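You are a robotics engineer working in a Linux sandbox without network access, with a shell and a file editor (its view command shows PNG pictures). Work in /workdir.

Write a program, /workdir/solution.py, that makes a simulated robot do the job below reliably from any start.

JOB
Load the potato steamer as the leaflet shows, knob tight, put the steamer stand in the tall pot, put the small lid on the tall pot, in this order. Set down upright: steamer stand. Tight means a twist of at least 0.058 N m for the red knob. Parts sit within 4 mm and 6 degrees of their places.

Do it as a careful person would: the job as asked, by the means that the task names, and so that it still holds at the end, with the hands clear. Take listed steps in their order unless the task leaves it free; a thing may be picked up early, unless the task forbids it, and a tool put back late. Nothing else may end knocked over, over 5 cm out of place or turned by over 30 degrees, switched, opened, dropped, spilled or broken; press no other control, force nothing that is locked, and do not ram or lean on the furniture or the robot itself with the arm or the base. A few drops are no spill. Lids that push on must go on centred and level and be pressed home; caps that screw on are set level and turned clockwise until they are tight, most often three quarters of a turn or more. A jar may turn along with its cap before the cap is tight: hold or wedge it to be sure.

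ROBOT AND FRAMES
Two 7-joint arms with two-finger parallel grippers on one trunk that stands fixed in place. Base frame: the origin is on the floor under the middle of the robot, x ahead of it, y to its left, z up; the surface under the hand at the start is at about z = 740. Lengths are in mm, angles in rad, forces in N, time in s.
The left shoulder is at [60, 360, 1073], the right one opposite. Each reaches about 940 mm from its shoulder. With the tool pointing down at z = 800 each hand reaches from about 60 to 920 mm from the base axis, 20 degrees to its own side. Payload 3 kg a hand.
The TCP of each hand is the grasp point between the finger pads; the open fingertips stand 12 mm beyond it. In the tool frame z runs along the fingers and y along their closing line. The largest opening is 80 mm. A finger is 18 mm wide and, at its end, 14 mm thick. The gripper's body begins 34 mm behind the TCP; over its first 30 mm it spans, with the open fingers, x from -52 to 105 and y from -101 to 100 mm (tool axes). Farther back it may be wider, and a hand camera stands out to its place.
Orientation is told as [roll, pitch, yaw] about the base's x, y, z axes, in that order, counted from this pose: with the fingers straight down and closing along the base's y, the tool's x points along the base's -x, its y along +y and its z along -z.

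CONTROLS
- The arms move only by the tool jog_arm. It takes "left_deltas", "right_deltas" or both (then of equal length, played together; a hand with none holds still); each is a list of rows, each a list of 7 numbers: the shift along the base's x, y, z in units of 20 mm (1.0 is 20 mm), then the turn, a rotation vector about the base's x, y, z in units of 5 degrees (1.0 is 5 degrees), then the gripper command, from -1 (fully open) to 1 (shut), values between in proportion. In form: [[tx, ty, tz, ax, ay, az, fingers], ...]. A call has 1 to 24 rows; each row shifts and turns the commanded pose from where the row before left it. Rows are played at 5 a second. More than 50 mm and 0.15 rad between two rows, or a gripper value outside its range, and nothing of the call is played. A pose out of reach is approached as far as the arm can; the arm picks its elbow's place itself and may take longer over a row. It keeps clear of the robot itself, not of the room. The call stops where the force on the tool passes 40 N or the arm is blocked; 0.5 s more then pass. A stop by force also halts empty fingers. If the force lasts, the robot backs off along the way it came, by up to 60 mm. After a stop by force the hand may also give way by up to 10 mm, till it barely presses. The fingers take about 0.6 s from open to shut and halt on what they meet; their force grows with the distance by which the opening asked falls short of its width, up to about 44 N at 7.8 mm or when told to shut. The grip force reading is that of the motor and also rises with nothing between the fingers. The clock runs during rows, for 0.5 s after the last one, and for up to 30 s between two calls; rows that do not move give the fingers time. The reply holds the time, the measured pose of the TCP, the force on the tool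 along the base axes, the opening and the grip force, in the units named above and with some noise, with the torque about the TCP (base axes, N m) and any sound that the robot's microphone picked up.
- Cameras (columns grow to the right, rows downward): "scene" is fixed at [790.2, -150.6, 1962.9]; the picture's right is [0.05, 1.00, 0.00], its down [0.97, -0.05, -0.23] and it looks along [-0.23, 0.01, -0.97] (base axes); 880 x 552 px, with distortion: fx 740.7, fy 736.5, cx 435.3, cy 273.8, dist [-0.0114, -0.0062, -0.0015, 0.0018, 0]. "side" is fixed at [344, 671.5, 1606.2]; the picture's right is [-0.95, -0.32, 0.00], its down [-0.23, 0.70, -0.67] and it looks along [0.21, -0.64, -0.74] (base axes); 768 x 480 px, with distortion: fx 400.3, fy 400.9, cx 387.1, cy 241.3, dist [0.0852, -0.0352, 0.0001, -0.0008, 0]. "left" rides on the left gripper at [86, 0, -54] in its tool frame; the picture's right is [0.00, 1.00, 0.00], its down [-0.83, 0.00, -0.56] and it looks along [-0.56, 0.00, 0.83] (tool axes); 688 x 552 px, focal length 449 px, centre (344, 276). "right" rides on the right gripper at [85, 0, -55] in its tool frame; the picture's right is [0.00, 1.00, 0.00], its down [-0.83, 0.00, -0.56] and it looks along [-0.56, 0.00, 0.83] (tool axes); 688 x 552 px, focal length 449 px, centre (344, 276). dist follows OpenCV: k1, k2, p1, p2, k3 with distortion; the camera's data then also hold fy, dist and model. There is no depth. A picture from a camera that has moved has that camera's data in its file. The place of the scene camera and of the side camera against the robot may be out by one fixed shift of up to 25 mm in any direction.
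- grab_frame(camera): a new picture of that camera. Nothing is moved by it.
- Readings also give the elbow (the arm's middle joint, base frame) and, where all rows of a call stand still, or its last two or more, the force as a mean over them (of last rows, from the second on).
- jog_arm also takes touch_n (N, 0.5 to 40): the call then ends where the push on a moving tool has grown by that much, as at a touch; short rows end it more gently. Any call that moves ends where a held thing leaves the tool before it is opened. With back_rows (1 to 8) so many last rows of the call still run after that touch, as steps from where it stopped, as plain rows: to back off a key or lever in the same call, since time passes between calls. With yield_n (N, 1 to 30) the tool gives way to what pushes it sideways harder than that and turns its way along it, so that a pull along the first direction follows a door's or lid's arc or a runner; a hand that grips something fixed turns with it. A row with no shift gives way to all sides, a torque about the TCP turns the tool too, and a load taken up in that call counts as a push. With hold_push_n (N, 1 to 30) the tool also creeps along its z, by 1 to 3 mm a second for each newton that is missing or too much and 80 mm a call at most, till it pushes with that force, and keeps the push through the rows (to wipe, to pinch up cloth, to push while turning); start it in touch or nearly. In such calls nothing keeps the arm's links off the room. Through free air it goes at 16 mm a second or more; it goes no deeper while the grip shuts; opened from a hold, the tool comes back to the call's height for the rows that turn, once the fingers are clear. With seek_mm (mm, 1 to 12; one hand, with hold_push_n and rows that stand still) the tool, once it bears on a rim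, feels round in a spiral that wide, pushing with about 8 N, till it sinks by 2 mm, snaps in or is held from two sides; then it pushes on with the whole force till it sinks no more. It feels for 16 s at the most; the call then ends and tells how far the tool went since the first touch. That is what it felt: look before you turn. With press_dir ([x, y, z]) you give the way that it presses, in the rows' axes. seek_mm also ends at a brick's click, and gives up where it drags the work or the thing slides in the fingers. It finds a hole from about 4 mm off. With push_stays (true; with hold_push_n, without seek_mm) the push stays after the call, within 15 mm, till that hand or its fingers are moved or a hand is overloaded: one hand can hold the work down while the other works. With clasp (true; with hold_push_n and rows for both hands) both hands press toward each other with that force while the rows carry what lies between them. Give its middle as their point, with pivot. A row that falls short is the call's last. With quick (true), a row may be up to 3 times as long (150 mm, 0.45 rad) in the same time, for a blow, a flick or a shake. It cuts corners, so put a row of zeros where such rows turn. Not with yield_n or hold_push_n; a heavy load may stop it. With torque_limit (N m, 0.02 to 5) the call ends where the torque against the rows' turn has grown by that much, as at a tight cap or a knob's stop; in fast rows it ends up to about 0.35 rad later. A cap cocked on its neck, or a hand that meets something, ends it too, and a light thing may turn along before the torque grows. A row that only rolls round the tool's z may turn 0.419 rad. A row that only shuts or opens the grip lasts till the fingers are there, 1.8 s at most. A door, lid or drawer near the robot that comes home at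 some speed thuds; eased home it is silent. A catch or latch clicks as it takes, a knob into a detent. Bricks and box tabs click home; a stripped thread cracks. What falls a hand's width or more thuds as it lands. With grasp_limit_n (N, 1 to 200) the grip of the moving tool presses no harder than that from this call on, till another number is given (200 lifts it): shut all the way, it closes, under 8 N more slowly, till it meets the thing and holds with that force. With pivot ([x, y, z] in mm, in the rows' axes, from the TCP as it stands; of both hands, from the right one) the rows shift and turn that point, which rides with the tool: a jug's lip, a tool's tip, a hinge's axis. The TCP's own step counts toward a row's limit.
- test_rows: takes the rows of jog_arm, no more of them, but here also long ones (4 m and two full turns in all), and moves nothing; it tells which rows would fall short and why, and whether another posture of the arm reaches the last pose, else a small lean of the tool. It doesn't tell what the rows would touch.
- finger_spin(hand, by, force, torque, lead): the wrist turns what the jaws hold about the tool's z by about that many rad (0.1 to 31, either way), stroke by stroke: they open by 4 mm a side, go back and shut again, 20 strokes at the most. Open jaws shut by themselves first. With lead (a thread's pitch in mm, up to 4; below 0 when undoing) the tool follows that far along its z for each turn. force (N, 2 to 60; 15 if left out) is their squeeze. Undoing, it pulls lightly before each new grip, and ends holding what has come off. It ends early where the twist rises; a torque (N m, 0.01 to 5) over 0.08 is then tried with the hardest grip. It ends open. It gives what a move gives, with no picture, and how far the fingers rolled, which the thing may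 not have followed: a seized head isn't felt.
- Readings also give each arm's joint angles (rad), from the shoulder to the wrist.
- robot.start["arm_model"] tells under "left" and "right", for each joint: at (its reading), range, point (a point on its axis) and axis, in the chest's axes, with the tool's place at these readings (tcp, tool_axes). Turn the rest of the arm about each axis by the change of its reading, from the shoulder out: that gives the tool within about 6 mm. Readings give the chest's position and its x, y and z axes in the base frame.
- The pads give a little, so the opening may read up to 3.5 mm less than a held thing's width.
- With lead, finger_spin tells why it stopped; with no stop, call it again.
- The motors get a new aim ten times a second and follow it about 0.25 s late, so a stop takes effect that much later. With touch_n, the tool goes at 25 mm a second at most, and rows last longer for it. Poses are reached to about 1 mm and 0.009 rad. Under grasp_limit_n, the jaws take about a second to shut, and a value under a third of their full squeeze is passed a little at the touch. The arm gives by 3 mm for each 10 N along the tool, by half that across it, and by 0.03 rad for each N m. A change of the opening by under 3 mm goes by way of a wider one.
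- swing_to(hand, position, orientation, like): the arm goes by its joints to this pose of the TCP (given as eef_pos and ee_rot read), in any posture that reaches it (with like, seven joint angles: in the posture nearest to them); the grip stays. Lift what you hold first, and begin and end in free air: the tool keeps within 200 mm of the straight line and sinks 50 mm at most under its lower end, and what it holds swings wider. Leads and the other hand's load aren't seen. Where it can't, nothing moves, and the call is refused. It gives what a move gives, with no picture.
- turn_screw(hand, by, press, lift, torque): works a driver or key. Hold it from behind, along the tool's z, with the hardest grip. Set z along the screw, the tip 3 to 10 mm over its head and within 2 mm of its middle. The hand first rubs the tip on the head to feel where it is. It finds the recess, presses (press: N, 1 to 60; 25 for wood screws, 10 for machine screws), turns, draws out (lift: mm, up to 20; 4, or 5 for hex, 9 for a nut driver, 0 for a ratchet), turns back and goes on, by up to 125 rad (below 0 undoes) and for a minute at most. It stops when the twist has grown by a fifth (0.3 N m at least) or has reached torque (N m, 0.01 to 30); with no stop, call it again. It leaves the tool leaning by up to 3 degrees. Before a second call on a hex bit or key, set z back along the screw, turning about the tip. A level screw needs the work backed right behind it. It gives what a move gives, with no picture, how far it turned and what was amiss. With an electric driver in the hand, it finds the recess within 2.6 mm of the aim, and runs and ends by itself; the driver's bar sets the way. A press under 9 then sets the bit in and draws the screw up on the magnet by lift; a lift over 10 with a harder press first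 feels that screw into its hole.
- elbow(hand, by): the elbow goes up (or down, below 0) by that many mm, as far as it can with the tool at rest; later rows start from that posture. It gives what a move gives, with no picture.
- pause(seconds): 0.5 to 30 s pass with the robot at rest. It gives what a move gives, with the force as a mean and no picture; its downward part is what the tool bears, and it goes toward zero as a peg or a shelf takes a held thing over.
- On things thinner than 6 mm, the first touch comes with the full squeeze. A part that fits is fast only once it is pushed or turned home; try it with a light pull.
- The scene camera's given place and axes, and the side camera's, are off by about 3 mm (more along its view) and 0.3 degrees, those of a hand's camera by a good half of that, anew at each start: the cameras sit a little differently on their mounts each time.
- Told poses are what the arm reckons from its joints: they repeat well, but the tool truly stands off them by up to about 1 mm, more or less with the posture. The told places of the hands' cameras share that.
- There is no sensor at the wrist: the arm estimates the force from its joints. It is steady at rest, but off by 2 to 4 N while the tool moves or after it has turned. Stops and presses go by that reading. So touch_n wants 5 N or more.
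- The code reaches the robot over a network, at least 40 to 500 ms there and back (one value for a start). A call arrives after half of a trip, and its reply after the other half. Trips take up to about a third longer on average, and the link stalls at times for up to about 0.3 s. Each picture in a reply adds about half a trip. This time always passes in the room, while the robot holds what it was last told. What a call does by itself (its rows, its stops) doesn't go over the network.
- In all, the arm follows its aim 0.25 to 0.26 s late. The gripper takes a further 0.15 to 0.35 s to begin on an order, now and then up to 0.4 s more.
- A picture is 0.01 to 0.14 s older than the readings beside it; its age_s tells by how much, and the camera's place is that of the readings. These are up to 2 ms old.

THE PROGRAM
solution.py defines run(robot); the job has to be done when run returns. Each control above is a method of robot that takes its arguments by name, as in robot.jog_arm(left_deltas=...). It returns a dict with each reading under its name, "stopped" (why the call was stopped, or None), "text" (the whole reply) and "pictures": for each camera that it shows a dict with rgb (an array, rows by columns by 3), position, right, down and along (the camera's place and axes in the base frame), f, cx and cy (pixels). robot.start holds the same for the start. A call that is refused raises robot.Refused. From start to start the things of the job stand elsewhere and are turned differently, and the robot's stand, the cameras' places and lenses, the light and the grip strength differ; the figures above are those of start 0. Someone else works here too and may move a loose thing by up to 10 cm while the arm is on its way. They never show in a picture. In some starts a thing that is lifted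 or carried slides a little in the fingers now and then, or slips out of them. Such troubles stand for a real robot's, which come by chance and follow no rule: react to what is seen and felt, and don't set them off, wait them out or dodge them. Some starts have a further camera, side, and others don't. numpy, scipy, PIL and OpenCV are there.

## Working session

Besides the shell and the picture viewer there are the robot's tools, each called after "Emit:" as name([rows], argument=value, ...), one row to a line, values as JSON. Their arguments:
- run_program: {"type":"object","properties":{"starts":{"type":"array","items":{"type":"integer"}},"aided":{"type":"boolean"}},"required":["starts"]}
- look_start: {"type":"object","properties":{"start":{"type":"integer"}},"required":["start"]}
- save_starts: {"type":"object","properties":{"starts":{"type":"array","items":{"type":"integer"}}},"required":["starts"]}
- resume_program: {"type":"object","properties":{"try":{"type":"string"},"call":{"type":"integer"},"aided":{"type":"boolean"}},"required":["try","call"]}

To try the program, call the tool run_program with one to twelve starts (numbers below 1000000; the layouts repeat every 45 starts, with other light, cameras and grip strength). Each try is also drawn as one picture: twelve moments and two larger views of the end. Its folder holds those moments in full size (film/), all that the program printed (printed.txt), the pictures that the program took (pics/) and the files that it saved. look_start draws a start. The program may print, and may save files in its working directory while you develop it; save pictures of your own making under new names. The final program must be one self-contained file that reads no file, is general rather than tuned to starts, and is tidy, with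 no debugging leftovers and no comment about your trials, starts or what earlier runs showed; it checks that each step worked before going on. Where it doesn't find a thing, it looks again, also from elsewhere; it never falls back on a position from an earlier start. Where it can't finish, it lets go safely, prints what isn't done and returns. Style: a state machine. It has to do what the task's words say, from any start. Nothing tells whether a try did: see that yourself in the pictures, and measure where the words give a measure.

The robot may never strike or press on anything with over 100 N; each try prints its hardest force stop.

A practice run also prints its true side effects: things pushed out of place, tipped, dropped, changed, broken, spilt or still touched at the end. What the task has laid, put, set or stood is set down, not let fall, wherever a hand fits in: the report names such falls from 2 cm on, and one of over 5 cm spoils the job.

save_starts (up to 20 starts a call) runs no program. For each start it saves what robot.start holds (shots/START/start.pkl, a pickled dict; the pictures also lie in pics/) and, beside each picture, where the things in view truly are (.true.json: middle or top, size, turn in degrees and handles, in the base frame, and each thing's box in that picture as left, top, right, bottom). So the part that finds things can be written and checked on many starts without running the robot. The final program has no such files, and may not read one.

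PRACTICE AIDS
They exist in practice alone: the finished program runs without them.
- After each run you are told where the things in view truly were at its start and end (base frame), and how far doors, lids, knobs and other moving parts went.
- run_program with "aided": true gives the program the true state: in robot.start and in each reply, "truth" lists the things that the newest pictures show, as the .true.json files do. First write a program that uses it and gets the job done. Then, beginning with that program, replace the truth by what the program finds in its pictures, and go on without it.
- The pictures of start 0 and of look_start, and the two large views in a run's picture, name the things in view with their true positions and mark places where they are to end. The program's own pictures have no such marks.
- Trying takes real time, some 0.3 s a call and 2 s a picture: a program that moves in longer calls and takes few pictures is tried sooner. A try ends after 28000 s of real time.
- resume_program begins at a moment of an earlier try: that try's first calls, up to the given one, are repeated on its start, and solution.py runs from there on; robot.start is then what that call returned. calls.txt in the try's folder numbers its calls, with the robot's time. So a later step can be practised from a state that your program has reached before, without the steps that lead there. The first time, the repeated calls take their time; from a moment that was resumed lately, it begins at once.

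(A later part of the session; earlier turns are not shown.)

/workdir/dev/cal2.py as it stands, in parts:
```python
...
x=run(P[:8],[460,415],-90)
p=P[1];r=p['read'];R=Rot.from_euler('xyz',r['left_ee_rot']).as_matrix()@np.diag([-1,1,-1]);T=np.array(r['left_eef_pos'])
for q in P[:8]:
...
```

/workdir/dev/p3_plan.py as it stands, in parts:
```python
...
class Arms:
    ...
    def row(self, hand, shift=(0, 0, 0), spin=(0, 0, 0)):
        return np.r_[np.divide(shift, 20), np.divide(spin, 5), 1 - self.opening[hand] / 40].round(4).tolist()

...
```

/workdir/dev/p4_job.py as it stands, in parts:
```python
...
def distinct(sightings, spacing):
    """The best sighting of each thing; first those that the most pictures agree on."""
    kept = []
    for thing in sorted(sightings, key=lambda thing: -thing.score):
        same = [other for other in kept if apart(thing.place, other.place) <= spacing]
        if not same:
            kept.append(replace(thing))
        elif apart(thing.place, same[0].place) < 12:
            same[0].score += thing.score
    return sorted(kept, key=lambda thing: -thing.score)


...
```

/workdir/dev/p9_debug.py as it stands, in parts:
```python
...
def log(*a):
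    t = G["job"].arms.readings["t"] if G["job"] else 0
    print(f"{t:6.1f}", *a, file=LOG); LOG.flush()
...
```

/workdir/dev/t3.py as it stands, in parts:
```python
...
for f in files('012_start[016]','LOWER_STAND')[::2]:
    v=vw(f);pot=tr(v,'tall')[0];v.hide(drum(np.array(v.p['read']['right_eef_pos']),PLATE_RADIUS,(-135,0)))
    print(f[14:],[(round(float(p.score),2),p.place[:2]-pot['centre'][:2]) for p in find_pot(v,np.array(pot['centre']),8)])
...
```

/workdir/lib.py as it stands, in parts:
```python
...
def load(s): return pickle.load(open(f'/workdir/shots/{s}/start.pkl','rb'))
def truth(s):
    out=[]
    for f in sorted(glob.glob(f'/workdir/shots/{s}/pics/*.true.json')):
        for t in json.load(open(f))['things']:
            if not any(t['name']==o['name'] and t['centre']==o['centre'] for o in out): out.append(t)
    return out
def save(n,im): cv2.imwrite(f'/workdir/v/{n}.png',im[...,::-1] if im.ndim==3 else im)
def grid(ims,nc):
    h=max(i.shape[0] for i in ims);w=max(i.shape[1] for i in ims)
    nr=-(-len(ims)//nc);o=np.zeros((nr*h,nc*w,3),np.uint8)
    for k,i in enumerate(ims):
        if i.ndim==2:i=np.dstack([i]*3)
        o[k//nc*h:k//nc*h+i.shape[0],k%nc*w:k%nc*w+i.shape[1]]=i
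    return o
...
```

Emit:
run_program(starts=[2,3,5,7,9,10,26,27], aided=true)

```text
start 2: the program ran to its end; ended at 564 s after 306 calls; force stops 0; side effects: none; picture: runs/013_start2/film.png
truly, at the start (base frame, mm): steamer stand middle [448.0, 65.0, 819.0], turned -100.0 degrees; steaming plate middle [360.0, 415.0, 765.0], turned -90.0 degrees; scrubbed potato middle [369.0, -59.0, 758.0], turned 145.0 degrees; scrubbed potato middle [308.0, -125.0, 758.0], turned 137.0 degrees; scrubbed potato middle [423.0, -116.0, 758.0], turned 80.0 degrees; steaming plate middle [324.0, 254.0, 765.0], turned -90.0 degrees; scrubbed potato middle [257.0, -32.0, 754.0], turned 97.0 degrees; scrubbed potato middle [260.0, -189.0, 754.0], turned -101.0 degrees; scrubbed potato middle [360.0, -177.0, 758.0], turned -35.0 degrees; steaming plate middle [520.0, 415.0, 765.0], turned -90.0 degrees; scrubbed potato middle [587.0, 6.0, 754.0], turned -2.0 degrees; scrubbed potato middle [583.0, 65.0, 754.0], turned 24.0 degrees; scrubbed potato middle [330.0, 67.0, 754.0], turned -166.0 degrees; red knob middle [254.0, 381.0, 753.0], turned 54.0 degrees; tall pot middle [434.0, -429.0, 824.0], turned -146.0 degrees; small lid middle [650.0, -148.0, 771.0], turned -3.0 degrees
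truly, at the end (base frame, mm): steamer stand middle [448.0, 65.0, 819.0], turned -100.0 degrees; steaming plate middle [449.0, 65.0, 823.0], turned -149.0 degrees; scrubbed potato middle [473.0, 29.0, 819.0], turned 144.0 degrees; scrubbed potato middle [469.0, 103.0, 819.0], turned 162.0 degrees; scrubbed potato middle [406.0, 65.0, 861.0], turned 80.0 degrees; steaming plate middle [449.0, 65.0, 781.0], turned -148.0 degrees; scrubbed potato middle [470.0, 103.0, 861.0], turned 140.0 degrees; scrubbed potato middle [472.0, 29.0, 776.0], turned -122.0 degrees; scrubbed potato middle [470.0, 29.0, 861.0], turned -106.0 degrees; steaming plate middle [448.0, 65.0, 865.0], turned -148.0 degrees; scrubbed potato middle [406.0, 62.0, 776.0], turned 119.0 degrees; scrubbed potato middle [470.0, 103.0, 777.0], turned 25.0 degrees; scrubbed potato middle [408.0, 63.0, 819.0], turned -167.0 degrees; red knob middle [323.0, 254.0, 757.0], turned 54.0 degrees; tall pot middle [434.0, -429.0, 824.0], turned -146.0 degrees; small lid middle [650.0, -148.0, 771.0], turned -3.0 degrees
Could not take the knob: the right hand fell short of its pose.
Could not take the knob: the right hand fell short of its pose.
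Could not take the knob: the right hand fell short of its pose.
Could not take the knob: the right hand fell short of its pose.
Could not take the knob: the right hand fell short of its pose.
Could not look over the table: stopped in row 2 (right hand): the arm was blocked (forearm on something outside); the commanded pose is now the measured one.
Could not put back what is held and rise: stopped in row 1 (right hand): the arm was blocked (forearm on something outside); the commanded pose is now the measured one.
Not done: knob not tight, stand not in the pot, lid not on the pot.
Could not take the hands away: stopped in row 2 (right hand): the arm was blocked (forearm on something outside); the commanded pose is now the measured one.

start 3: the program ran to its end; ended at 422 s after 225 calls; force stops 0; side effects: none; picture: runs/013_start3/film.png
truly, at the start (base frame, mm): steamer stand middle [701.0, -54.0, 819.0], turned -86.0 degrees; steaming plate middle [589.0, 306.0, 765.0], turned -88.0 degrees; scrubbed potato middle [596.0, -206.0, 758.0], turned -115.0 degrees; scrubbed potato middle [507.0, -216.0, 754.0], turned 47.0 degrees; scrubbed potato middle [568.0, -30.0, 754.0], turned 41.0 degrees; steaming plate middle [597.0, 136.0, 765.0], turned -88.0 degrees; scrubbed potato middle [508.0, -25.0, 754.0], turned -172.0 degrees; scrubbed potato middle [552.0, -285.0, 758.0], turned -154.0 degrees; scrubbed potato middle [593.0, -101.0, 754.0], turned -91.0 degrees; steaming plate middle [758.0, 322.0, 765.0], turned -176.0 degrees; scrubbed potato middle [545.0, -413.0, 754.0], turned -60.0 degrees; scrubbed potato middle [826.0, -69.0, 754.0], turned 162.0 degrees; scrubbed potato middle [614.0, -337.0, 754.0], turned -58.0 degrees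; red knob middle [799.0, 161.0, 757.0], turned -147.0 degrees; tall pot middle [721.0, -516.0, 824.0], turned -179.0 degrees; small lid middle [820.0, -240.0, 771.0], turned -90.0 degrees
truly, at the end (base frame, mm): steamer stand middle [701.0, -53.0, 819.0], turned -86.0 degrees; steaming plate middle [701.0, -53.0, 823.0], turned -28.0 degrees; scrubbed potato middle [657.0, -54.0, 819.0], turned -15.0 degrees; scrubbed potato middle [721.0, -14.0, 819.0], turned 157.0 degrees; scrubbed potato middle [723.0, -90.0, 777.0], turned 41.0 degrees; steaming plate middle [701.0, -53.0, 781.0], turned -29.0 degrees; scrubbed potato middle [658.0, -55.0, 861.0], turned -172.0 degrees; scrubbed potato middle [725.0, -88.0, 860.0], turned 176.0 degrees; scrubbed potato middle [720.0, -16.0, 777.0], turned -52.0 degrees; steaming plate middle [701.0, -53.0, 865.0], turned -28.0 degrees; scrubbed potato middle [659.0, -55.0, 777.0], turned 102.0 degrees; scrubbed potato middle [719.0, -15.0, 861.0], turned -8.0 degrees; red knob middle [798.0, 160.0, 757.0], turned -148.0 degrees; tall pot middle [721.0, -516.0, 824.0], turned -179.0 degrees; small lid middle [820.0, -240.0, 771.0], turned -90.0 degrees
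Could not set the knob on the rod: the left hand fell short of its pose.
Could not put back what is held and rise: the left hand fell short of its pose.
Could not put back what is held and rise: the left hand fell short of its pose.
Could not put back what is held and rise: the left hand fell short of its pose.
Could not look over the table: the left hand fell short of its pose.
Could not look over the table: the left hand fell short of its pose.
Not done: knob not tight, stand not in the pot, lid not on the pot.

start 5: the program ran to its end; ended at 753 s after 379 calls; force stops 0; side effects: none; picture: runs/013_start5/film.png
truly, at the start (base frame, mm): steamer stand middle [695.0, 60.0, 819.0], turned -90.0 degrees; steaming plate middle [594.0, 424.0, 765.0], turned -89.0 degrees; scrubbed potato middle [517.0, 41.0, 754.0], turned -16.0 degrees; scrubbed potato middle [653.0, -135.0, 758.0], turned 109.0 degrees; scrubbed potato middle [563.0, -163.0, 758.0], turned -177.0 degrees; steaming plate middle [597.0, 254.0, 765.0], turned -89.0 degrees; scrubbed potato middle [670.0, -74.0, 758.0], turned -3.0 degrees; scrubbed potato middle [528.0, 132.0, 754.0], turned 3.0 degrees; scrubbed potato middle [575.0, 25.0, 754.0], turned 79.0 degrees; steaming plate middle [761.0, 387.0, 765.0], turned -178.0 degrees; scrubbed potato middle [793.0, 100.0, 754.0], turned 125.0 degrees; scrubbed potato middle [856.0, 75.0, 754.0], turned 75.0 degrees; scrubbed potato middle [503.0, -171.0, 754.0], turned 86.0 degrees; red knob middle [728.0, 150.0, 753.0], turned -102.0 degrees; tall pot middle [689.0, -404.0, 824.0], turned 161.0 degrees; small lid middle [820.0, -140.0, 771.0], turned -90.0 degrees
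truly, at the end (base frame, mm): steamer stand middle [688.0, -403.0, 823.0], turned -158.0 degrees; steaming plate middle [688.0, -404.0, 869.0], turned 143.0 degrees; scrubbed potato middle [731.0, -409.0, 864.0], turned -60.0 degrees; scrubbed potato middle [671.0, -365.0, 864.0], turned 77.0 degrees; scrubbed potato middle [730.0, -412.0, 823.0], turned 108.0 degrees; steaming plate middle [688.0, -404.0, 785.0], turned -103.0 degrees; scrubbed potato middle [672.0, -363.0, 822.0], turned -58.0 degrees; scrubbed potato middle [660.0, -437.0, 823.0], turned -115.0 degrees; scrubbed potato middle [727.0, -413.0, 780.0], turned 75.0 degrees; steaming plate middle [689.0, -404.0, 827.0], turned -101.0 degrees; scrubbed potato middle [657.0, -437.0, 781.0], turned 98.0 degrees; scrubbed potato middle [673.0, -361.0, 781.0], turned 43.0 degrees; scrubbed potato middle [664.0, -437.0, 864.0], turned -15.0 degrees; red knob middle [688.0, -403.0, 903.0], turned 108.0 degrees; tall pot middle [689.0, -404.0, 824.0], turned 161.0 degrees; small lid middle [689.0, -405.0, 932.0], turned -40.0 degrees
Could not take a potato: the left hand fell short of its pose.
Could not take a plate: the fingers shut to 0 mm, not 18 mm.
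The steamer is loaded and in the pot, and the lid is on.

start 7: the program ran to its end; ended at 507 s after 216 calls; force stops 0; side effects: none; picture: runs/013_start7/film.png
truly, at the start (base frame, mm): steamer stand middle [736.0, 26.0, 819.0], turned -79.0 degrees; steaming plate middle [610.0, 365.0, 765.0], turned -90.0 degrees; scrubbed potato middle [522.0, -46.0, 754.0], turned -81.0 degrees; scrubbed potato middle [509.0, -203.0, 754.0], turned 148.0 degrees; scrubbed potato middle [507.0, -306.0, 754.0], turned 91.0 degrees; steaming plate middle [610.0, 195.0, 765.0], turned -90.0 degrees; scrubbed potato middle [576.0, 52.0, 754.0], turned -38.0 degrees; scrubbed potato middle [514.0, 42.0, 754.0], turned 12.0 degrees; scrubbed potato middle [569.0, -236.0, 758.0], turned 101.0 degrees; steaming plate middle [770.0, 365.0, 765.0], turned -90.0 degrees; scrubbed potato middle [783.0, -342.0, 754.0], turned -176.0 degrees; scrubbed potato middle [835.0, 7.0, 754.0], turned 93.0 degrees; scrubbed potato middle [627.0, -34.0, 754.0], turned -103.0 degrees; red knob middle [744.0, 152.0, 757.0], turned -17.0 degrees; tall pot middle [641.0, -457.0, 824.0], turned -2.0 degrees; small lid middle [820.0, -190.0, 771.0], turned -90.0 degrees
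truly, at the end (base frame, mm): steamer stand middle [736.0, 26.0, 819.0], turned -79.0 degrees; steaming plate middle [610.0, 365.0, 765.0], turned -90.0 degrees; scrubbed potato middle [522.0, -46.0, 754.0], turned -81.0 degrees; scrubbed potato middle [509.0, -203.0, 754.0], turned 148.0 degrees; scrubbed potato middle [507.0, -306.0, 754.0], turned 91.0 degrees; steaming plate middle [736.0, 26.0, 781.0], turned -32.0 degrees; scrubbed potato middle [576.0, 52.0, 754.0], turned -38.0 degrees; scrubbed potato middle [514.0, 42.0, 754.0], turned 12.0 degrees; scrubbed potato middle [569.0, -236.0, 758.0], turned 101.0 degrees; steaming plate middle [770.0, 365.0, 765.0], turned -90.0 degrees; scrubbed potato middle [783.0, -342.0, 754.0], turned -176.0 degrees; scrubbed potato middle [835.0, 7.0, 754.0], turned 93.0 degrees; scrubbed potato middle [627.0, -34.0, 754.0], turned -103.0 degrees; red knob middle [744.0, 152.0, 757.0], turned -17.0 degrees; tall pot middle [641.0, -457.0, 824.0], turned -2.0 degrees; small lid middle [820.0, -190.0, 771.0], turned -90.0 degrees
Could not take a potato: the left hand fell short of its pose.
Could not take a potato: the left hand fell short of its pose.
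Could not look over the table: the left hand fell short of its pose.
Could not look over the table: the left hand fell short of its pose.
Could not look over the table: the left hand fell short of its pose.
Could not take a potato: the left hand fell short of its pose.
Could not take a potato: the left hand fell short of its pose.
Could not take a potato: the left hand fell short of its pose.
Could not look over the table: the left hand fell short of its pose.
Could not take a potato: the left hand fell short of its pose.
Not done: 2 plate(s) not on the stand, 9 potato(es) not loaded, knob not tight, stand not in the pot, lid not on the pot.

start 9: the program ran to its end; ended at 640 s after 344 calls; force stops 0; side effects: none; picture: runs/013_start9/film.png
truly, at the start (base frame, mm): steamer stand middle [448.0, 43.0, 819.0], turned -91.0 degrees; steaming plate middle [425.0, 526.0, 763.0], turned 37.0 degrees; scrubbed potato middle [273.0, 102.0, 754.0], turned -161.0 degrees; scrubbed potato middle [331.0, 104.0, 754.0], turned -67.0 degrees; scrubbed potato middle [419.0, -126.0, 758.0], turned -156.0 degrees; steaming plate middle [364.0, 255.0, 765.0], turned -91.0 degrees; scrubbed potato middle [269.0, -286.0, 754.0], turned -143.0 degrees; scrubbed potato middle [380.0, -62.0, 758.0], turned 77.0 degrees; scrubbed potato middle [288.0, -18.0, 754.0], turned 103.0 degrees; steaming plate middle [527.0, 325.0, 765.0], turned -1.0 degrees; scrubbed potato middle [580.0, 111.0, 754.0], turned 113.0 degrees; scrubbed potato middle [285.0, 44.0, 754.0], turned -61.0 degrees; scrubbed potato middle [251.0, -82.0, 754.0], turned 65.0 degrees; red knob middle [603.0, 50.0, 753.0], turned -108.0 degrees; tall pot middle [451.0, -390.0, 824.0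], turned -97.0 degrees; small lid middle [570.0, -140.0, 771.0], turned -90.0 degrees
truly, at the end (base frame, mm): steamer stand middle [452.0, -391.0, 823.0], turned -157.0 degrees; steaming plate middle [452.0, -391.0, 869.0], turned 25.0 degrees; scrubbed potato middle [437.0, -351.0, 780.0], turned 115.0 degrees; scrubbed potato middle [498.0, -397.0, 781.0], turned -128.0 degrees; scrubbed potato middle [496.0, -393.0, 864.0], turned 168.0 degrees; steaming plate middle [452.0, -391.0, 785.0], turned 144.0 degrees; scrubbed potato middle [427.0, -427.0, 781.0], turned 76.0 degrees; scrubbed potato middle [426.0, -423.0, 823.0], turned 11.0 degrees; scrubbed potato middle [435.0, -350.0, 864.0], turned 0.0 degrees; steaming plate middle [452.0, -391.0, 827.0], turned -96.0 degrees; scrubbed potato middle [492.0, -395.0, 822.0], turned 71.0 degrees; scrubbed potato middle [433.0, -350.0, 822.0], turned -119.0 degrees; scrubbed potato middle [427.0, -424.0, 864.0], turned -3.0 degrees; red knob middle [452.0, -391.0, 903.0], turned 32.0 degrees; tall pot middle [451.0, -390.0, 824.0], turned -97.0 degrees; small lid middle [453.0, -391.0, 932.0], turned -90.0 degrees
Could not take a plate: the fingers met something beside the plate.
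Could not take a potato: the left hand fell short of its pose.
Could not look over the table: the left hand fell short of its pose.
The steamer is loaded and in the pot, and the lid is on.

start 10: the program ran to its end; ended at 648 s after 336 calls; force stops 0; side effects: none; picture: runs/013_start10/film.png
truly, at the start (base frame, mm): steamer stand middle [496.0, 46.0, 819.0], turned 77.0 degrees; steaming plate middle [545.0, 420.0, 765.0], turned -87.0 degrees; scrubbed potato middle [514.0, -75.0, 758.0], turned 88.0 degrees; scrubbed potato middle [665.0, 65.0, 754.0], turned 177.0 degrees; scrubbed potato middle [509.0, -178.0, 758.0], turned -178.0 degrees; steaming plate middle [656.0, 255.0, 765.0], turned 102.0 degrees; scrubbed potato middle [656.0, 118.0, 754.0], turned 150.0 degrees; scrubbed potato middle [604.0, 59.0, 754.0], turned 170.0 degrees; scrubbed potato middle [561.0, -180.0, 758.0], turned -37.0 degrees; steaming plate middle [705.0, 429.0, 765.0], turned -87.0 degrees; scrubbed potato middle [617.0, -79.0, 758.0], turned 10.0 degrees; scrubbed potato middle [769.0, 108.0, 754.0], turned 121.0 degrees; scrubbed potato middle [656.0, -10.0, 754.0], turned -154.0 degrees; red knob middle [784.0, 17.0, 753.0], turned 145.0 degrees; tall pot middle [658.0, -415.0, 824.0], turned -62.0 degrees; small lid middle [770.0, -140.0, 771.0], turned -90.0 degrees
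truly, at the end (base frame, mm): steamer stand middle [658.0, -415.0, 823.0], turned -1.0 degrees; steaming plate middle [658.0, -416.0, 827.0], turned 130.0 degrees; scrubbed potato middle [625.0, -444.0, 823.0], turned 10.0 degrees; scrubbed potato middle [624.0, -442.0, 864.0], turned 86.0 degrees; scrubbed potato middle [650.0, -375.0, 781.0], turned -173.0 degrees; steaming plate middle [658.0, -415.0, 785.0], turned 12.0 degrees; scrubbed potato middle [649.0, -372.0, 864.0], turned 50.0 degrees; scrubbed potato middle [695.0, -431.0, 864.0], turned 97.0 degrees; scrubbed potato middle [698.0, -426.0, 780.0], turned -146.0 degrees; steaming plate middle [658.0, -416.0, 869.0], turned -110.0 degrees; scrubbed potato middle [696.0, -430.0, 822.0], turned -70.0 degrees; scrubbed potato middle [624.0, -444.0, 781.0], turned 72.0 degrees; scrubbed potato middle [649.0, -371.0, 822.0], turned -140.0 degrees; red knob middle [658.0, -415.0, 903.0], turned 97.0 degrees; tall pot middle [658.0, -415.0, 824.0], turned -62.0 degrees; small lid middle [656.0, -415.0, 932.0], turned -90.0 degrees
The steamer is loaded and in the pot, and the lid is on.

start 26: the program ran to its end; ended at 576 s after 316 calls; force stops 0; side effects: none; picture: runs/013_start26/film.png
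truly, at the start (base frame, mm): steamer stand middle [645.0, 60.0, 819.0], turned -90.0 degrees; steaming plate middle [547.0, 422.0, 765.0], turned -90.0 degrees; scrubbed potato middle [542.0, 9.0, 754.0], turned -7.0 degrees; scrubbed potato middle [514.0, -91.0, 758.0], turned 20.0 degrees; scrubbed potato middle [455.0, -303.0, 754.0], turned 21.0 degrees; steaming plate middle [597.0, 238.0, 765.0], turned 114.0 degrees; scrubbed potato middle [481.0, 0.0, 754.0], turned -16.0 degrees; scrubbed potato middle [518.0, 77.0, 754.0], turned -5.0 degrees; scrubbed potato middle [783.0, 48.0, 754.0], turned -45.0 degrees; steaming plate middle [707.0, 423.0, 765.0], turned -90.0 degrees; scrubbed potato middle [799.0, -12.0, 754.0], turned 73.0 degrees; scrubbed potato middle [602.0, -125.0, 758.0], turned 130.0 degrees; scrubbed potato middle [512.0, -202.0, 758.0], turned 18.0 degrees; red knob middle [747.0, 125.0, 753.0], turned 122.0 degrees; tall pot middle [633.0, -346.0, 824.0], turned -89.0 degrees; small lid middle [770.0, -140.0, 771.0], turned -90.0 degrees
truly, at the end (base frame, mm): steamer stand middle [630.0, -348.0, 823.0], turned -160.0 degrees; steaming plate middle [630.0, -348.0, 869.0], turned -97.0 degrees; scrubbed potato middle [605.0, -380.0, 822.0], turned -54.0 degrees; scrubbed potato middle [672.0, -351.0, 864.0], turned -60.0 degrees; scrubbed potato middle [615.0, -304.0, 781.0], turned -16.0 degrees; steaming plate middle [630.0, -348.0, 785.0], turned 21.0 degrees; scrubbed potato middle [671.0, -353.0, 822.0], turned -77.0 degrees; scrubbed potato middle [614.0, -307.0, 823.0], turned -76.0 degrees; scrubbed potato middle [672.0, -358.0, 781.0], turned 178.0 degrees; steaming plate middle [630.0, -348.0, 827.0], turned 142.0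 degrees; scrubbed potato middle [602.0, -383.0, 781.0], turned 83.0 degrees; scrubbed potato middle [605.0, -384.0, 864.0], turned 29.0 degrees; scrubbed potato middle [613.0, -305.0, 864.0], turned 9.0 degrees; red knob middle [630.0, -348.0, 903.0], turned 124.0 degrees; tall pot middle [633.0, -346.0, 824.0], turned -89.0 degrees; small lid middle [631.0, -348.0, 932.0], turned -90.0 degrees
The steamer is loaded and in the pot, and the lid is on.

start 27: the program ran to its end; ended at 342 s after 160 calls; force stops 0; side effects: none; picture: runs/013_start27/film.png
truly, at the start (base frame, mm): steamer stand middle [760.0, 66.0, 819.0], turned -130.0 degrees; steaming plate middle [611.0, 429.0, 765.0], turned -92.0 degrees; scrubbed potato middle [691.0, -224.0, 754.0], turned 11.0 degrees; scrubbed potato middle [545.0, -173.0, 758.0], turned 124.0 degrees; scrubbed potato middle [604.0, 82.0, 754.0], turned 122.0 degrees; steaming plate middle [607.0, 259.0, 765.0], turned -92.0 degrees; scrubbed potato middle [569.0, 23.0, 754.0], turned 10.0 degrees; scrubbed potato middle [581.0, -318.0, 754.0], turned 53.0 degrees; scrubbed potato middle [584.0, -236.0, 754.0], turned -101.0 degrees; steaming plate middle [771.0, 425.0, 765.0], turned -92.0 degrees; scrubbed potato middle [507.0, 34.0, 754.0], turned 30.0 degrees; scrubbed potato middle [658.0, -67.0, 758.0], turned -48.0 degrees; scrubbed potato middle [505.0, -238.0, 754.0], turned -145.0 degrees; red knob middle [533.0, 115.0, 753.0], turned -173.0 degrees; tall pot middle [760.0, -413.0, 824.0], turned -169.0 degrees; small lid middle [820.0, -140.0, 771.0], turned -90.0 degrees
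truly, at the end (base frame, mm): steamer stand middle [761.0, 67.0, 819.0], turned -130.0 degrees; steaming plate middle [611.0, 429.0, 765.0], turned -92.0 degrees; scrubbed potato middle [691.0, -224.0, 754.0], turned 11.0 degrees; scrubbed potato middle [545.0, -173.0, 758.0], turned 124.0 degrees; scrubbed potato middle [783.0, 105.0, 777.0], turned 170.0 degrees; steaming plate middle [761.0, 68.0, 781.0], turned -31.0 degrees; scrubbed potato middle [782.0, 31.0, 777.0], turned -70.0 degrees; scrubbed potato middle [719.0, 69.0, 777.0], turned 104.0 degrees; scrubbed potato middle [584.0, -236.0, 754.0], turned -101.0 degrees; steaming plate middle [771.0, 425.0, 765.0], turned -91.0 degrees; scrubbed potato middle [507.0, 34.0, 754.0], turned 30.0 degrees; scrubbed potato middle [658.0, -67.0, 758.0], turned -48.0 degrees; scrubbed potato middle [505.0, -238.0, 754.0], turned -145.0 degrees; red knob middle [533.0, 115.0, 753.0], turned -173.0 degrees; tall pot middle [760.0, -413.0, 824.0], turned -169.0 degrees; small lid middle [820.0, -140.0, 771.0], turned -90.0 degrees
Could not check what is on the stand: the right hand fell short of its pose.
Could not put the plate on the rod: the left hand fell short of its pose.
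Could not look over the table: the left hand fell short of its pose.
Could not check what is on the stand: stopped in row 9 (right hand): the arm was blocked (forearm on something outside); the commanded pose is now the measured one.
Could not look over the table: the left hand fell short of its pose.
Could not check what is on the stand: stopped in row 9 (right hand): the arm was blocked (forearm on something outside); the commanded pose is now the measured one.
Not done: 2 plate(s) not on the stand, 6 potato(es) not loaded, knob not tight, stand not in the pot, lid not on the pot.
Could not take the hands away: stopped in row 2 (right hand): the arm was blocked (forearm on something outside); the commanded pose is now the measured one.
```

```bash
cd /workdir; cat > ctx.sh <<'E'
# ctx.sh run nbefore maxcount : log lines before each setback
grep -v "truth\| look \|SETBACK\|stock" /workdir/runs/$1/log.txt | grep -B${2:-3} -m${3:-2} '!!' | sed -e 's/array(//g; s/np.float64//g; s/  */ /g; s/stopped in row.*was asked.*/TOUCH/; s/ F \[[^]]*\] [-0-9.]* gap/ g/' | cut -c1-${4:-250}
E
for s in 2 3 5 7 9 27; do echo "--- $s"; sh ctx.sh 013_start$s 4 1; done
```

```text
--- 2
 399.5 cups [([467.2, 104.5]), [1.5, 1.7]), 0.81), ([404.9, 63.7]), [-0.4, 2.1]), 0.85), ([471.4, 30.1]), [-1.8, -1.1]), 0.86)]
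 399.5 == TAKE_KNOB (3, 0, False, False)
 402.6 move l 9 [ 349.4 380.1 1129. -0.2 0.2 0.2] g 50.2 0.0 [ 5 -50 -7 153 -5 78 2] 
 406.8 move r 17 [323.6 234.1 959.2 0.1 0. 0. ] g 45.9 0.0 [ 27 32 45 102 -27 57 82] [('right hand out of reach, approached as far as the arm can', 'row 14 (row 14: the arm would meet the other arm; short by 22.0 mm and 0.0 rad)')]
 406.8 !! the right hand fell short of its pose
--- 3
 379.0 grip l 2 [798.7 162. 766.3 0. -0.1 -0. ] g 28.7 42.8 [ 164 -83 -118 59 -68 70 37] 
 379.0 plan Plan(cost=(0.9548200277408235), hand='left', take=[798.4, 162. , 766. , 0. , 0. , 0. ]), leave=[700.1, -53.1, 914. , 0. , 0. , 0. ]), opening=46.0)
 379.0 == SET_KNOB (3, 0, False, False)
 381.6 move l 13 [760.3 78.2 965.9 -0.3 0.2 24.8] g 28.7 43.4 [164 -80 -89 63 -81 95 72] [('left hand out of reach, approached as far as the arm can', 'row 9 (row 9: joint 1 at its end (1 is at the shoulder); short by 26.0 mm and 0.105 rad)')]
 381.6 !! the left hand fell short of its pose
--- 5
 116.8 find_plates [696.3 59.8 760.1] [([696.4, 59.7, 760.1]), 0.85, (56.3), (0.1), 'err', [0.4, 0.7]))]
 116.8 cups [([720.3, 95.4]), None, None), ([653.5, 62.4]), None, None), ([715.5, 21.1]), None, None)]
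 116.8 == TAKE_POTATO (1, 9, False, False)
 126.8 move l 35 [ 840.3 76.6 831. 4.8 29.8 -158.1] g 49.8 0.0 [ 19 60 3 67 -36 31 -111] [('left hand out of reach, approached as far as the arm can', 'row 23 (row 23: the arm is stretched; short by 4.0 mm and 0.07 rad)')]
 126.8 !! the left hand fell short of its pose
--- 7
 77.0 find_plates [736.1 26.7 760.1] [([735.9, 27. , 760. ]), 0.85, (56.6), (0.1), 'err', [-0.1, 1. ]))]
 77.0 cups [([759.6, 62.9]), None, None), ([693. , 29.6]), None, None), ([755.2, -11.5]), None, None)]
 77.0 == TAKE_POTATO (1, 9, False, False)
 81.1 move l 20 [793.2 36.2 957.3 0. 0. 16.8] g 49.6 0.1 [24 68 1 26 -1 85 41] [('left hand out of reach, approached as far as the arm can', 'row 10 (row 10: the arm is stretched; short by 5.0 mm and 0.07 rad)')]
 81.1 !! the left hand fell short of its pose
--- 9
 50.1 move l 6 [365.5 256.8 922.4 -0.4 44.9 39.7] g 50.0 0.0 [ 40 -4 -37 149 28 72 26] 
 50.1 find_plates [365.1 256. 744.2] [([364.9, 255.1, 743.7]), 0.74, (117.0), (0.2), 'err', [0.9, 0.1]))]
 52.3 move l 4 [365.4 254.4 802.5 0.5 45. 40.3] g 50.0 0.0 [ 40 20 -33 145 46 65 7] 
 54.0 feel l 5 [364.8 254.7 786.1 0. 45.1 39.9] g 50.0 0.1 [ 39 23 -31 144 48 64 5] TOUCH
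 54.0 !! the fingers met something beside the plate
--- 27
 166.9 feel r 3 [781.2 28.5 789.3 0. -22. 70. ] g 30.4 20.6 [ 39 69 -23 58 50 46 -69] 
 170.8 let_go r 13 [780.7 28.1 954.6 0. -21.9 70. ] g 50.4 0.1 [ 42 54 -28 63 45 57 -64] 
 170.8 == INSPECT_STAND (1, 6, False, False)
 172.7 move r 14 [756.6 46.7 956.4 -0.1 -4. 101.2] g 50.4 0.1 [ 36 70 -25 27 28 85 -76] [('right hand out of reach, approached as far as the arm can', 'row 6 (row 6: the arm is stretched; short by 3.0 mm and 0.07 rad)')]
 172.7 !! the right hand fell short of its pose
```

```bash
cd /workdir && cat > dev/t7.py <<'E'
import re,sys,numpy as np
def rows(run):
    for l in open(f'/workdir/runs/{run}/log.txt'):
        m=re.match(r'\s*([\d.]+)\s+(\w+) ([lr]) (\d+) \[([^\]]*)\] F.* gap \S+ \S+ \[([^\]]*)\]',l)
        if m: yield float(m[1]),m[2],m[3],np.array(m[5].split(),float),np.array(m[6].split(),int)
if __name__=='__main__':
  for run in sys.argv[1:]:
    last={};n=0;mx=0
    for t,k,h,p,q in rows(run):
        if h in last and abs(q[2])>70 and abs(last[h][1][2])<=70 and n<3: print(run,t,h,last[h][0].round().astype(int),last[h][1],'->',p.round().astype(int),q);n+=1
        last[h]=p,q
E
python3 dev/t7.py $(ls runs | grep '01[23]_') | sed 's/  */ /g'; python3 - <<'E'
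import sys;sys.path.insert(0,'/workdir/dev')
from t7 import *
from lib import *
for t,k,h,p,q in rows('013_start3'):
    if h=='l' and k=='move' and 205<t<290 and p[2]>900: print(t,p.round().astype(int),q)
m=load(3)['arm_model']['left']
print(m.keys() if isinstance(m,dict) else type(m)); print([np.degrees(j['range']).round().tolist() for j in m['joints']])
E
```

```text
012_start0 929.7 l [ 640 88 1129 0 32 0] [ 32 56 -43 26 45 133 19] -> [ 350 381 1130 0 0 0] [ 131 61 -148 151 28 87 -34]
013_start10 448.8 l [495 42 915 0 0 60] [ 1 14 36 129 -12 41 105] -> [ 496 41 916 0 0 -222] [ -37 43 77 125 -53 57 -151]
013_start10 458.8 l [495 42 911 0 0 60] [ 3 14 33 129 -12 40 105] -> [ 495 43 911 0 0 -222] [ -37 44 77 125 -54 56 -150]
013_start10 469.4 l [495 42 908 0 0 61] [ 4 14 32 129 -12 39 105] -> [ 496 41 909 0 0 -222] [ -36 44 76 125 -54 56 -150]
013_start2 557.7 r [ 322 236 1021 0 0 0] [ 12 41 68 96 -40 71 90] -> [ 400 -100 1129 0 28 0] [-58 48 109 117 -20 98 65]
013_start27 149.0 l [ 739 29 961 0 30 -120] [ 64 58 -51 69 13 67 -95] -> [ 350 380 1130 0 0 0] [ 128 63 -146 151 30 88 -36]
013_start27 209.6 l [ 670 371 1130 0 18 0] [ 42 37 -64 75 28 105 -19] -> [ 350 380 1130 0 0 0] [ 128 63 -146 151 30 88 -36]
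013_start27 246.5 r [ 350 -329 1130 0 -1 0] [ 60 -67 -37 150 -34 91 43] -> [ 622 -100 1130 0 28 0] [ 164 -56 -102 58 -34 119 48]
013_start3 373.1 l [ 349 380 1130 0 0 0] [ 51 -67 -37 150 -34 92 33] -> [801 164 834 0 0 0] [ 164 -73 -123 62 -58 71 36]
013_start9 454.1 r [603 49 762 0 0 -40] [ 19 51 20 93 -24 40 91] -> [450 42 986 0 0 232] [ -29 41 83 119 -46 65 -155]
013_start9 466.3 r [448 44 913 0 0 -50] [ 16 17 30 124 -13 42 105] -> [450 43 911 0 0 233] [ -22 44 73 121 -52 57 -153]
013_start9 475.8 r [449 44 909 0 0 -50] [ 18 17 28 125 -12 41 105] -> [449 44 910 0 0 233] [ -22 44 73 121 -52 57 -153]
269.1 [760 325 921   0  42 -80] [ 43  57 -46  74  -3  74 -71]
281.1 [ 729   13 1059    0   12   67] [ 51  51 -51  57  49  89  76]
283.6 [701 -52 951   0  42  68] [ 46  53 -36  69  72  81  66]
284.4 [702 -52 944   0  42  68] [ 46  54 -36  69  72  81  65]
dict_keys(['at', 'range', 'point', 'axis', 'slides', 'tcp', 'tool_axes'])Traceback (most recent call last):
  File "<stdin>", line 7, in <module>
KeyError: 'joints'
```

```bash
cd /workdir && for s in 2 27 7 9; do grep -h "blocked\|out of reach" runs/013_start$s/log.txt | grep -v '!!' | sed -e 's/  */ /g; s/ F \[[^]]*\] [-0-9.]* gap [0-9.]* [-0-9.]*//; s/\[(.*approached as far as the arm can//; s/; the commanded.*//' | cut -c1-200; done
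```

```text
 406.8 move r 17 [323.6 234.1 959.2 0.1 0. 0. ] [ 27 32 45 102 -27 57 82] ', 'row 14 (row 14: the arm would meet the other arm; short by 22.0 mm and 0.0 rad)')]
 437.4 move r 9 [341.9 233.6 955.9 -0.1 3.2 0.2] [ 27 34 44 98 -23 59 78] ', 'row 6 (row 6: the arm would meet the other arm; short by 28.0 mm and 0.052 rad)')]
 439.1 let_go r 5 [342.2 233.3 956.1 -0.1 3.2 0.2] [ 27 34 44 98 -23 59 78] ', 'row 4 (row 4: the arm would meet the other arm; short by 30.0 mm and 0.0 rad)')]
 469.8 move r 9 [341.6 234.1 956.3 0.1 3.4 0. ] [ 29 33 41 98 -21 59 77] ', 'row 6 (row 6: the arm would meet the other arm; short by 28.0 mm and 0.052 rad)')]
 472.7 let_go r 5 [341.7 234.9 964.3 0.1 3.5 0. ] [ 29 32 41 98 -21 59 77] ', 'row 4 (row 4: the arm would meet the other arm; short by 23.0 mm and 0.0 rad)')]
 501.1 move r 9 [343.2 233. 954.8 0.1 3.2 -0.2] [ 34 31 35 99 -17 57 74] ', 'row 6 (row 6: the arm would meet the other arm; short by 29.0 mm and 0.052 rad)')]
 503.0 let_go r 5 [343.7 232.3 959.8 0.1 3.2 -0.2] [ 34 30 35 99 -17 58 74] ', 'row 4 (row 4: the arm would meet the other arm; short by 25.0 mm and 0.0 rad)')]
 552.5 move r 17 [322.4 235.9 960.8 0.1 0. 0. ] [ 23 35 51 101 -31 59 85] ', 'row 14 (row 14: the arm would meet the other arm; short by 19.0 mm and 0.0 rad)')]
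 559.8 move l 7 [ 400.7 344. 1129.4 -0.3 28.1 0.1] [ 1 -20 1 129 1 99 2] stopped in row 2 (right hand): the arm was blocked (forearm on something outside)
 559.8 move r 6 [ 397.6 -119.6 1130.6 -0.1 27.1 0.4] [-62 49 111 119 -21 98 64] stopped in row 2 (right hand): the arm was blocked (forearm on something outside)
 560.7 let_go r 3 [ 397.5 -120.9 1130.5 -0.2 27. 0.2] [-63 48 111 119 -20 98 63] stopped in row 1 (right hand): the arm was blocked (forearm on something outside)
 564.0 move r 5 [ 396.7 -122. 1130.4 -0.4 26.8 0.4] [-66 43 112 120 -17 96 59] stopped in row 2 (right hand): the arm was blocked (forearm on something outside)
 172.7 move r 14 [756.6 46.7 956.4 -0.1 -4. 101.2] [ 36 70 -25 27 28 85 -76] ', 'row 6 (row 6: the arm is stretched; short by 3.0 mm and 0.07 rad)')]
 174.9 let_go r 5 [754.8 44.9 976.2 -0.2 -4.1 101.2] [ 36 68 -25 26 27 87 -76] ', 'row 4 (row 4: the arm is stretched; short by 11.0 mm and 0.0 rad)')]
 228.5 move l 15 [ 706.6 34.2 1056.9 0.1 13. -138.6] [164 -67 -91 74 -80 97 -81] ', 'row 15 (row 15: joint 1 at its end (1 is at the shoulder); short by 12.0 mm and 0.035 rad)')]
 249.7 move l 7 [ 622.4 94.6 1129.8 -0.4 28.1 -0.1] [164 -62 -92 57 -43 122 52] ', 'row 7 (row 7: joint 1 at its end (1 is at the shoulder); short by 5.0 mm and 0.0 rad)')]
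 249.7 move r 6 [ 622.9 -349.4 1130.2 0.4 27.6 0. ] [129 -51 -95 76 -37 119 30] ', 'row 7 (row 7: joint 1 at its end (1 is at the shoulder); short by 5.0 mm and 0.0 rad)')]
 252.5 move l 8 [ 668.2 92.6 1130.2 -0.3 14.9 0.2] [163 -63 -90 58 -55 114 49] ', 'row 8 (row 8: joint 1 at its end (1 is at the shoulder); short by 3.0 mm and 0.052 rad)')]
 252.5 move r 2 [ 670.2 -350. 1130.8 -0.2 18.1 -0.3] [133 -52 -96 73 -43 112 27] ', 'row 8 (row 8: joint 1 at its end (1 is at the shoulder); short by 3.0 mm and 0.052 rad)')]
 255.1 move l 7 [ 669.7 329.6 1131.1 -0.1 17.3 -0.1] [134 -62 -84 73 -55 118 34] ', 'row 6 (row 6: joint 1 at its end (1 is at the shoulder); short by 4.0 mm and 0.0 rad)')]
 255.1 move r 6 [ 670.4 -112.8 1130.3 0.3 18. 0.2] [164 -63 -91 54 -54 118 46] ', 'row 6 (row 6: joint 1 at its end (1 is at the shoulder); short by 4.0 mm and 0.0 rad)')]
 261.8 move l 7 [ 622.9 95.2 1130.8 -0.2 28. 0. ] [164 -63 -91 57 -44 123 52] ', 'row 7 (row 7: joint 1 at its end (1 is at the shoulder); short by 5.0 mm and 0.0 rad)')]
 261.8 move r 6 [ 621.9 -351.3 1129.9 -0.3 27.9 -0.5] [130 -63 -83 75 -49 127 37] ', 'row 7 (row 7: joint 1 at its end (1 is at the shoulder); short by 5.0 mm and 0.0 rad)')]
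 264.5 move l 8 [ 667.7 90.3 1129.5 -0.4 14.9 -0.1] [163 -61 -92 58 -53 113 48] ', 'row 8 (row 8: joint 1 at its end (1 is at the shoulder); short by 3.0 mm and 0.052 rad)')]
 264.5 move r 2 [ 670.4 -349.2 1130.2 -0.1 18.3 0.1] [133 -63 -84 71 -56 120 32] ', 'row 8 (row 8: joint 1 at its end (1 is at the shoulder); short by 3.0 mm and 0.052 rad)')]
 289.7 move r 9 [ 422.2 -268. 1129.7 0. 3.7 0.2] [ 98 -73 -54 134 -49 104 62] stopped in row 9 (right hand): the arm was blocked (forearm on something outside)
 296.5 move l 7 [ 621.9 93.9 1129.6 0.2 28. -0.1] [164 -61 -94 57 -41 122 51] ', 'row 7 (row 7: joint 1 at its end (1 is at the shoulder); short by 4.0 mm and 0.0 rad)')]
 296.5 move r 6 [ 622.3 -351.6 1129.5 0.1 28.1 -0.1] [130 -60 -86 75 -45 125 35] ', 'row 7 (row 7: joint 1 at its end (1 is at the shoulder); short by 4.0 mm and 0.0 rad)')]
 302.4 move l 7 [ 669.9 330.8 1129.7 0.1 17.4 0.2] [133 -58 -88 73 -50 115 33] ', 'row 6 (row 6: joint 1 at its end (1 is at the shoulder); short by 3.0 mm and 0.0 rad)')]
 302.4 move r 6 [ 669.4 -113.8 1129.1 -0.3 18.2 -0.3] [164 -60 -95 55 -50 116 45] ', 'row 6 (row 6: joint 1 at its end (1 is at the shoulder); short by 3.0 mm and 0.0 rad)')]
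 312.8 move l 8 [ 668.7 90.7 1130.9 -0.1 14.3 0. ] [164 -63 -90 58 -55 114 48] ', 'row 8 (row 8: joint 1 at its end (1 is at the shoulder); short by 3.0 mm and 0.07 rad)')]
 312.8 move r 2 [ 670.1 -350.3 1129.7 -0.3 18. -0.1] [132 -60 -87 72 -53 117 31] ', 'row 8 (row 8: joint 1 at its end (1 is at the shoulder); short by 3.0 mm and 0.07 rad)')]
 336.5 move r 9 [ 424. -267.1 1128.8 0.2 3.7 0. ] [ 96 -71 -54 134 -47 102 61] stopped in row 9 (right hand): the arm was blocked (forearm on something outside)
 341.7 move r 3 [ 415.1 -260.5 1130. 0. 3. 0.3] [ 96 -71 -53 136 -47 101 62] stopped in row 2 (right hand): the arm was blocked (forearm on something outside)
 81.1 move l 20 [793.2 36.2 957.3 0. 0. 16.8] [24 68 1 26 -1 85 41] ', 'row 10 (row 10: the arm is stretched; short by 5.0 mm and 0.07 rad)')]
 83.0 let_go l 5 [791.3 36.6 967.1 0.1 0.1 16.9] [24 67 1 28 0 86 41] ', 'row 4 (row 4: the arm is stretched; short by 19.0 mm and 0.0 rad)')]
 126.1 move l 20 [792.6 35.2 957.5 0.2 -0.2 14.4] [24 67 -1 28 1 85 38] ', 'row 10 (row 10: the arm is stretched; short by 3.0 mm and 0.035 rad)')]
 127.9 let_go l 5 [791.2 35.8 966.9 0.3 -0.1 13.9] [24 66 -1 29 1 85 38] ', 'row 4 (row 4: the arm is stretched; short by 20.0 mm and 0.0 rad)')]
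 181.1 move l 12 [ 659.6 42. 1129.7 -0.1 21.4 -0.1] [ 21 52 12 29 1 119 30] ', 'row 11 (row 11: the arm is stretched; short by 4.0 mm and 0.017 rad)')]
 181.1 move r 9 [ 669.4 -359.9 1129.8 0. 30. -0. ] [ 1 36 -2 56 1 118 0] ', 'row 11 (row 11: the arm is stretched; short by 4.0 mm and 0.017 rad)')]
 235.0 move l 12 [ 660.8 44.5 1130. 0.4 21.3 0.3] [ 19 52 16 30 -2 118 31] ', 'row 11 (row 11: the arm is stretched; short by 6.0 mm and 0.017 rad)')]
 235.0 move r 9 [ 670.3 -359. 1130.1 0.1 29.8 0. ] [ 0 35 -1 56 0 118 0] ', 'row 11 (row 11: the arm is stretched; short by 6.0 mm and 0.017 rad)')]
 287.2 move l 12 [ 659.7 43.5 1130.1 -0.1 21.6 -0.1] [ 19 53 20 27 -5 120 32] ', 'row 11 (row 11: the arm is stretched; short by 3.0 mm and 0.0 rad)')]
 287.2 move r 9 [ 670. -359.2 1129.8 -0.2 30.1 -0. ] [ 0 36 0 56 0 118 0] ', 'row 11 (row 11: the arm is stretched; short by 3.0 mm and 0.0 rad)')]
 326.6 move l 20 [793.7 34.5 956.2 -0.3 -0.2 11.7] [22 68 7 27 -6 85 37] ', 'row 11 (row 11: the arm is stretched; short by 9.0 mm and 0.122 rad)')]
 328.2 let_go l 5 [792.9 35.2 966.6 -0.4 -0.3 11.7] [22 70 6 23 -6 87 36] ', 'row 4 (row 4: the arm is stretched; short by 20.0 mm and 0.0 rad)')]
 367.2 move l 20 [793.1 36.3 957.3 0.1 0. 14.7] [25 67 -2 28 2 85 38] ', 'row 10 (row 10: the arm is stretched; short by 4.0 mm and 0.052 rad)')]
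 369.0 let_go l 5 [792. 36.5 967.3 0. -0.1 14.8] [25 68 -2 25 2 87 38] ', 'row 4 (row 4: the arm is stretched; short by 20.0 mm and 0.0 rad)')]
 408.8 move l 20 [793.6 37. 957.2 0. 0.1 13.8] [24 68 -2 27 2 85 37] ', 'row 10 (row 10: the arm is stretched; short by 3.0 mm and 0.035 rad)')]
 411.3 let_go l 5 [791.2 36.9 976.9 -0.2 -0.2 13.7] [24 68 -1 24 1 88 37] ', 'row 4 (row 4: the arm is stretched; short by 11.0 mm and 0.0 rad)')]
 462.5 move l 12 [ 659.3 44. 1129. 0.1 21.8 0. ] [ 21 53 12 27 1 120 30] ', 'row 11 (row 11: the arm is stretched; short by 4.0 mm and 0.017 rad)')]
 462.5 move r 9 [ 668.9 -357.9 1130.6 0. 30.2 -0. ] [ 1 36 -1 56 1 119 0] ', 'row 11 (row 11: the arm is stretched; short by 4.0 mm and 0.017 rad)')]
 501.3 move l 20 [794.2 34.5 957.5 -0.2 -0.5 12. ] [23 68 2 27 -2 85 36] ', 'row 11 (row 11: the arm is stretched; short by 9.0 mm and 0.122 rad)')]
 503.1 let_go l 5 [792.8 35. 966.4 -0.1 -0.4 12. ] [23 69 2 24 -2 87 36] ', 'row 4 (row 4: the arm is stretched; short by 20.0 mm and 0.0 rad)')]
 343.4 move l 23 [ 417.6 -128.7 954.4 0.1 24.5 -93.1] [ 54 29 5 94 -17 79 -28] ', 'row 12 (row 12: the arm would meet the other arm; short by 0.0 mm and 0.105 rad)')]
 347.0 move l 12 [ 414.6 -45.2 1033.5 0. 25.2 -77.6] [ 54 14 -1 103 -10 86 -22] ', 'row 2 (row 2: the arm would meet the other arm; short by 22.0 mm and 0.052 rad)')]
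 347.0 move r 6 [ 362.6 -274.7 1129.8 -0.2 6.7 0.1] [ 3 -41 9 145 7 82 8] ', 'row 2 (row 2: the arm would meet the other arm; short by 22.0 mm and 0.052 rad)')]
```

```bash
cd /workdir && python3 - <<'E'
from lib import *
o=[]
for s in range(30):
    d=load(s);T=truth(s);mx=max(t['centre'][0] for t in T if 'plate' in t['name'])
    o.append((mx,s,np.round(d['left_eef_pos']).astype(int).tolist(),np.round(d['right_eef_pos']).astype(int).tolist(),'side' in d['pictures']))
for r in sorted(o)[:9]+sorted(o)[-3:]: print(*r)
print(np.degrees(d['arm_model']['left']['range']).round().tolist())
ims=[]
for s in (2,9,24,26):
    P=load(s)['pictures']
    for c in ('scene','side'):
        if c in P: im=np.array(P[c]['rgb']).copy();cv2.putText(im,f"{s} {c} {np.round(P[c]['position'])}",(5,22),0,.7,(255,0,255),2);ims.append(cv2.resize(im,(660,414)))
save('a',grid(ims[:6],2))
E
```

```text
520.0 2 [597, 198, 1209] [590, -274, 1130] True
527.0 9 [333, 44, 1142] [594, -338, 1153] True
550.0 24 [576, 85, 1211] [516, -307, 1219] True
605.0 4 [524, 257, 1190] [576, -222, 1155] True
613.0 13 [524, 127, 1171] [476, -252, 1149] True
615.0 12 [660, 231, 1146] [514, -288, 1207] True
620.0 1 [640, 276, 1142] [611, -316, 1208] True
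620.0 6 [603, 192, 1229] [489, -277, 1165] True
620.0 28 [649, 256, 1239] [480, -250, 1216] True
770.0 7 [652, 197, 1160] [598, -326, 1178] True
771.0 27 [639, 181, 1227] [434, -282, 1186] True
776.0 25 [616, 153, 1236] [546, -267, 1223] True
[[-164.0, 164.0], [-99.0, 99.0], [-164.0, 164.0], [6.0, 174.0], [-164.0, 164.0], [-33.0, 179.0], [-209.0, 119.0]]
```

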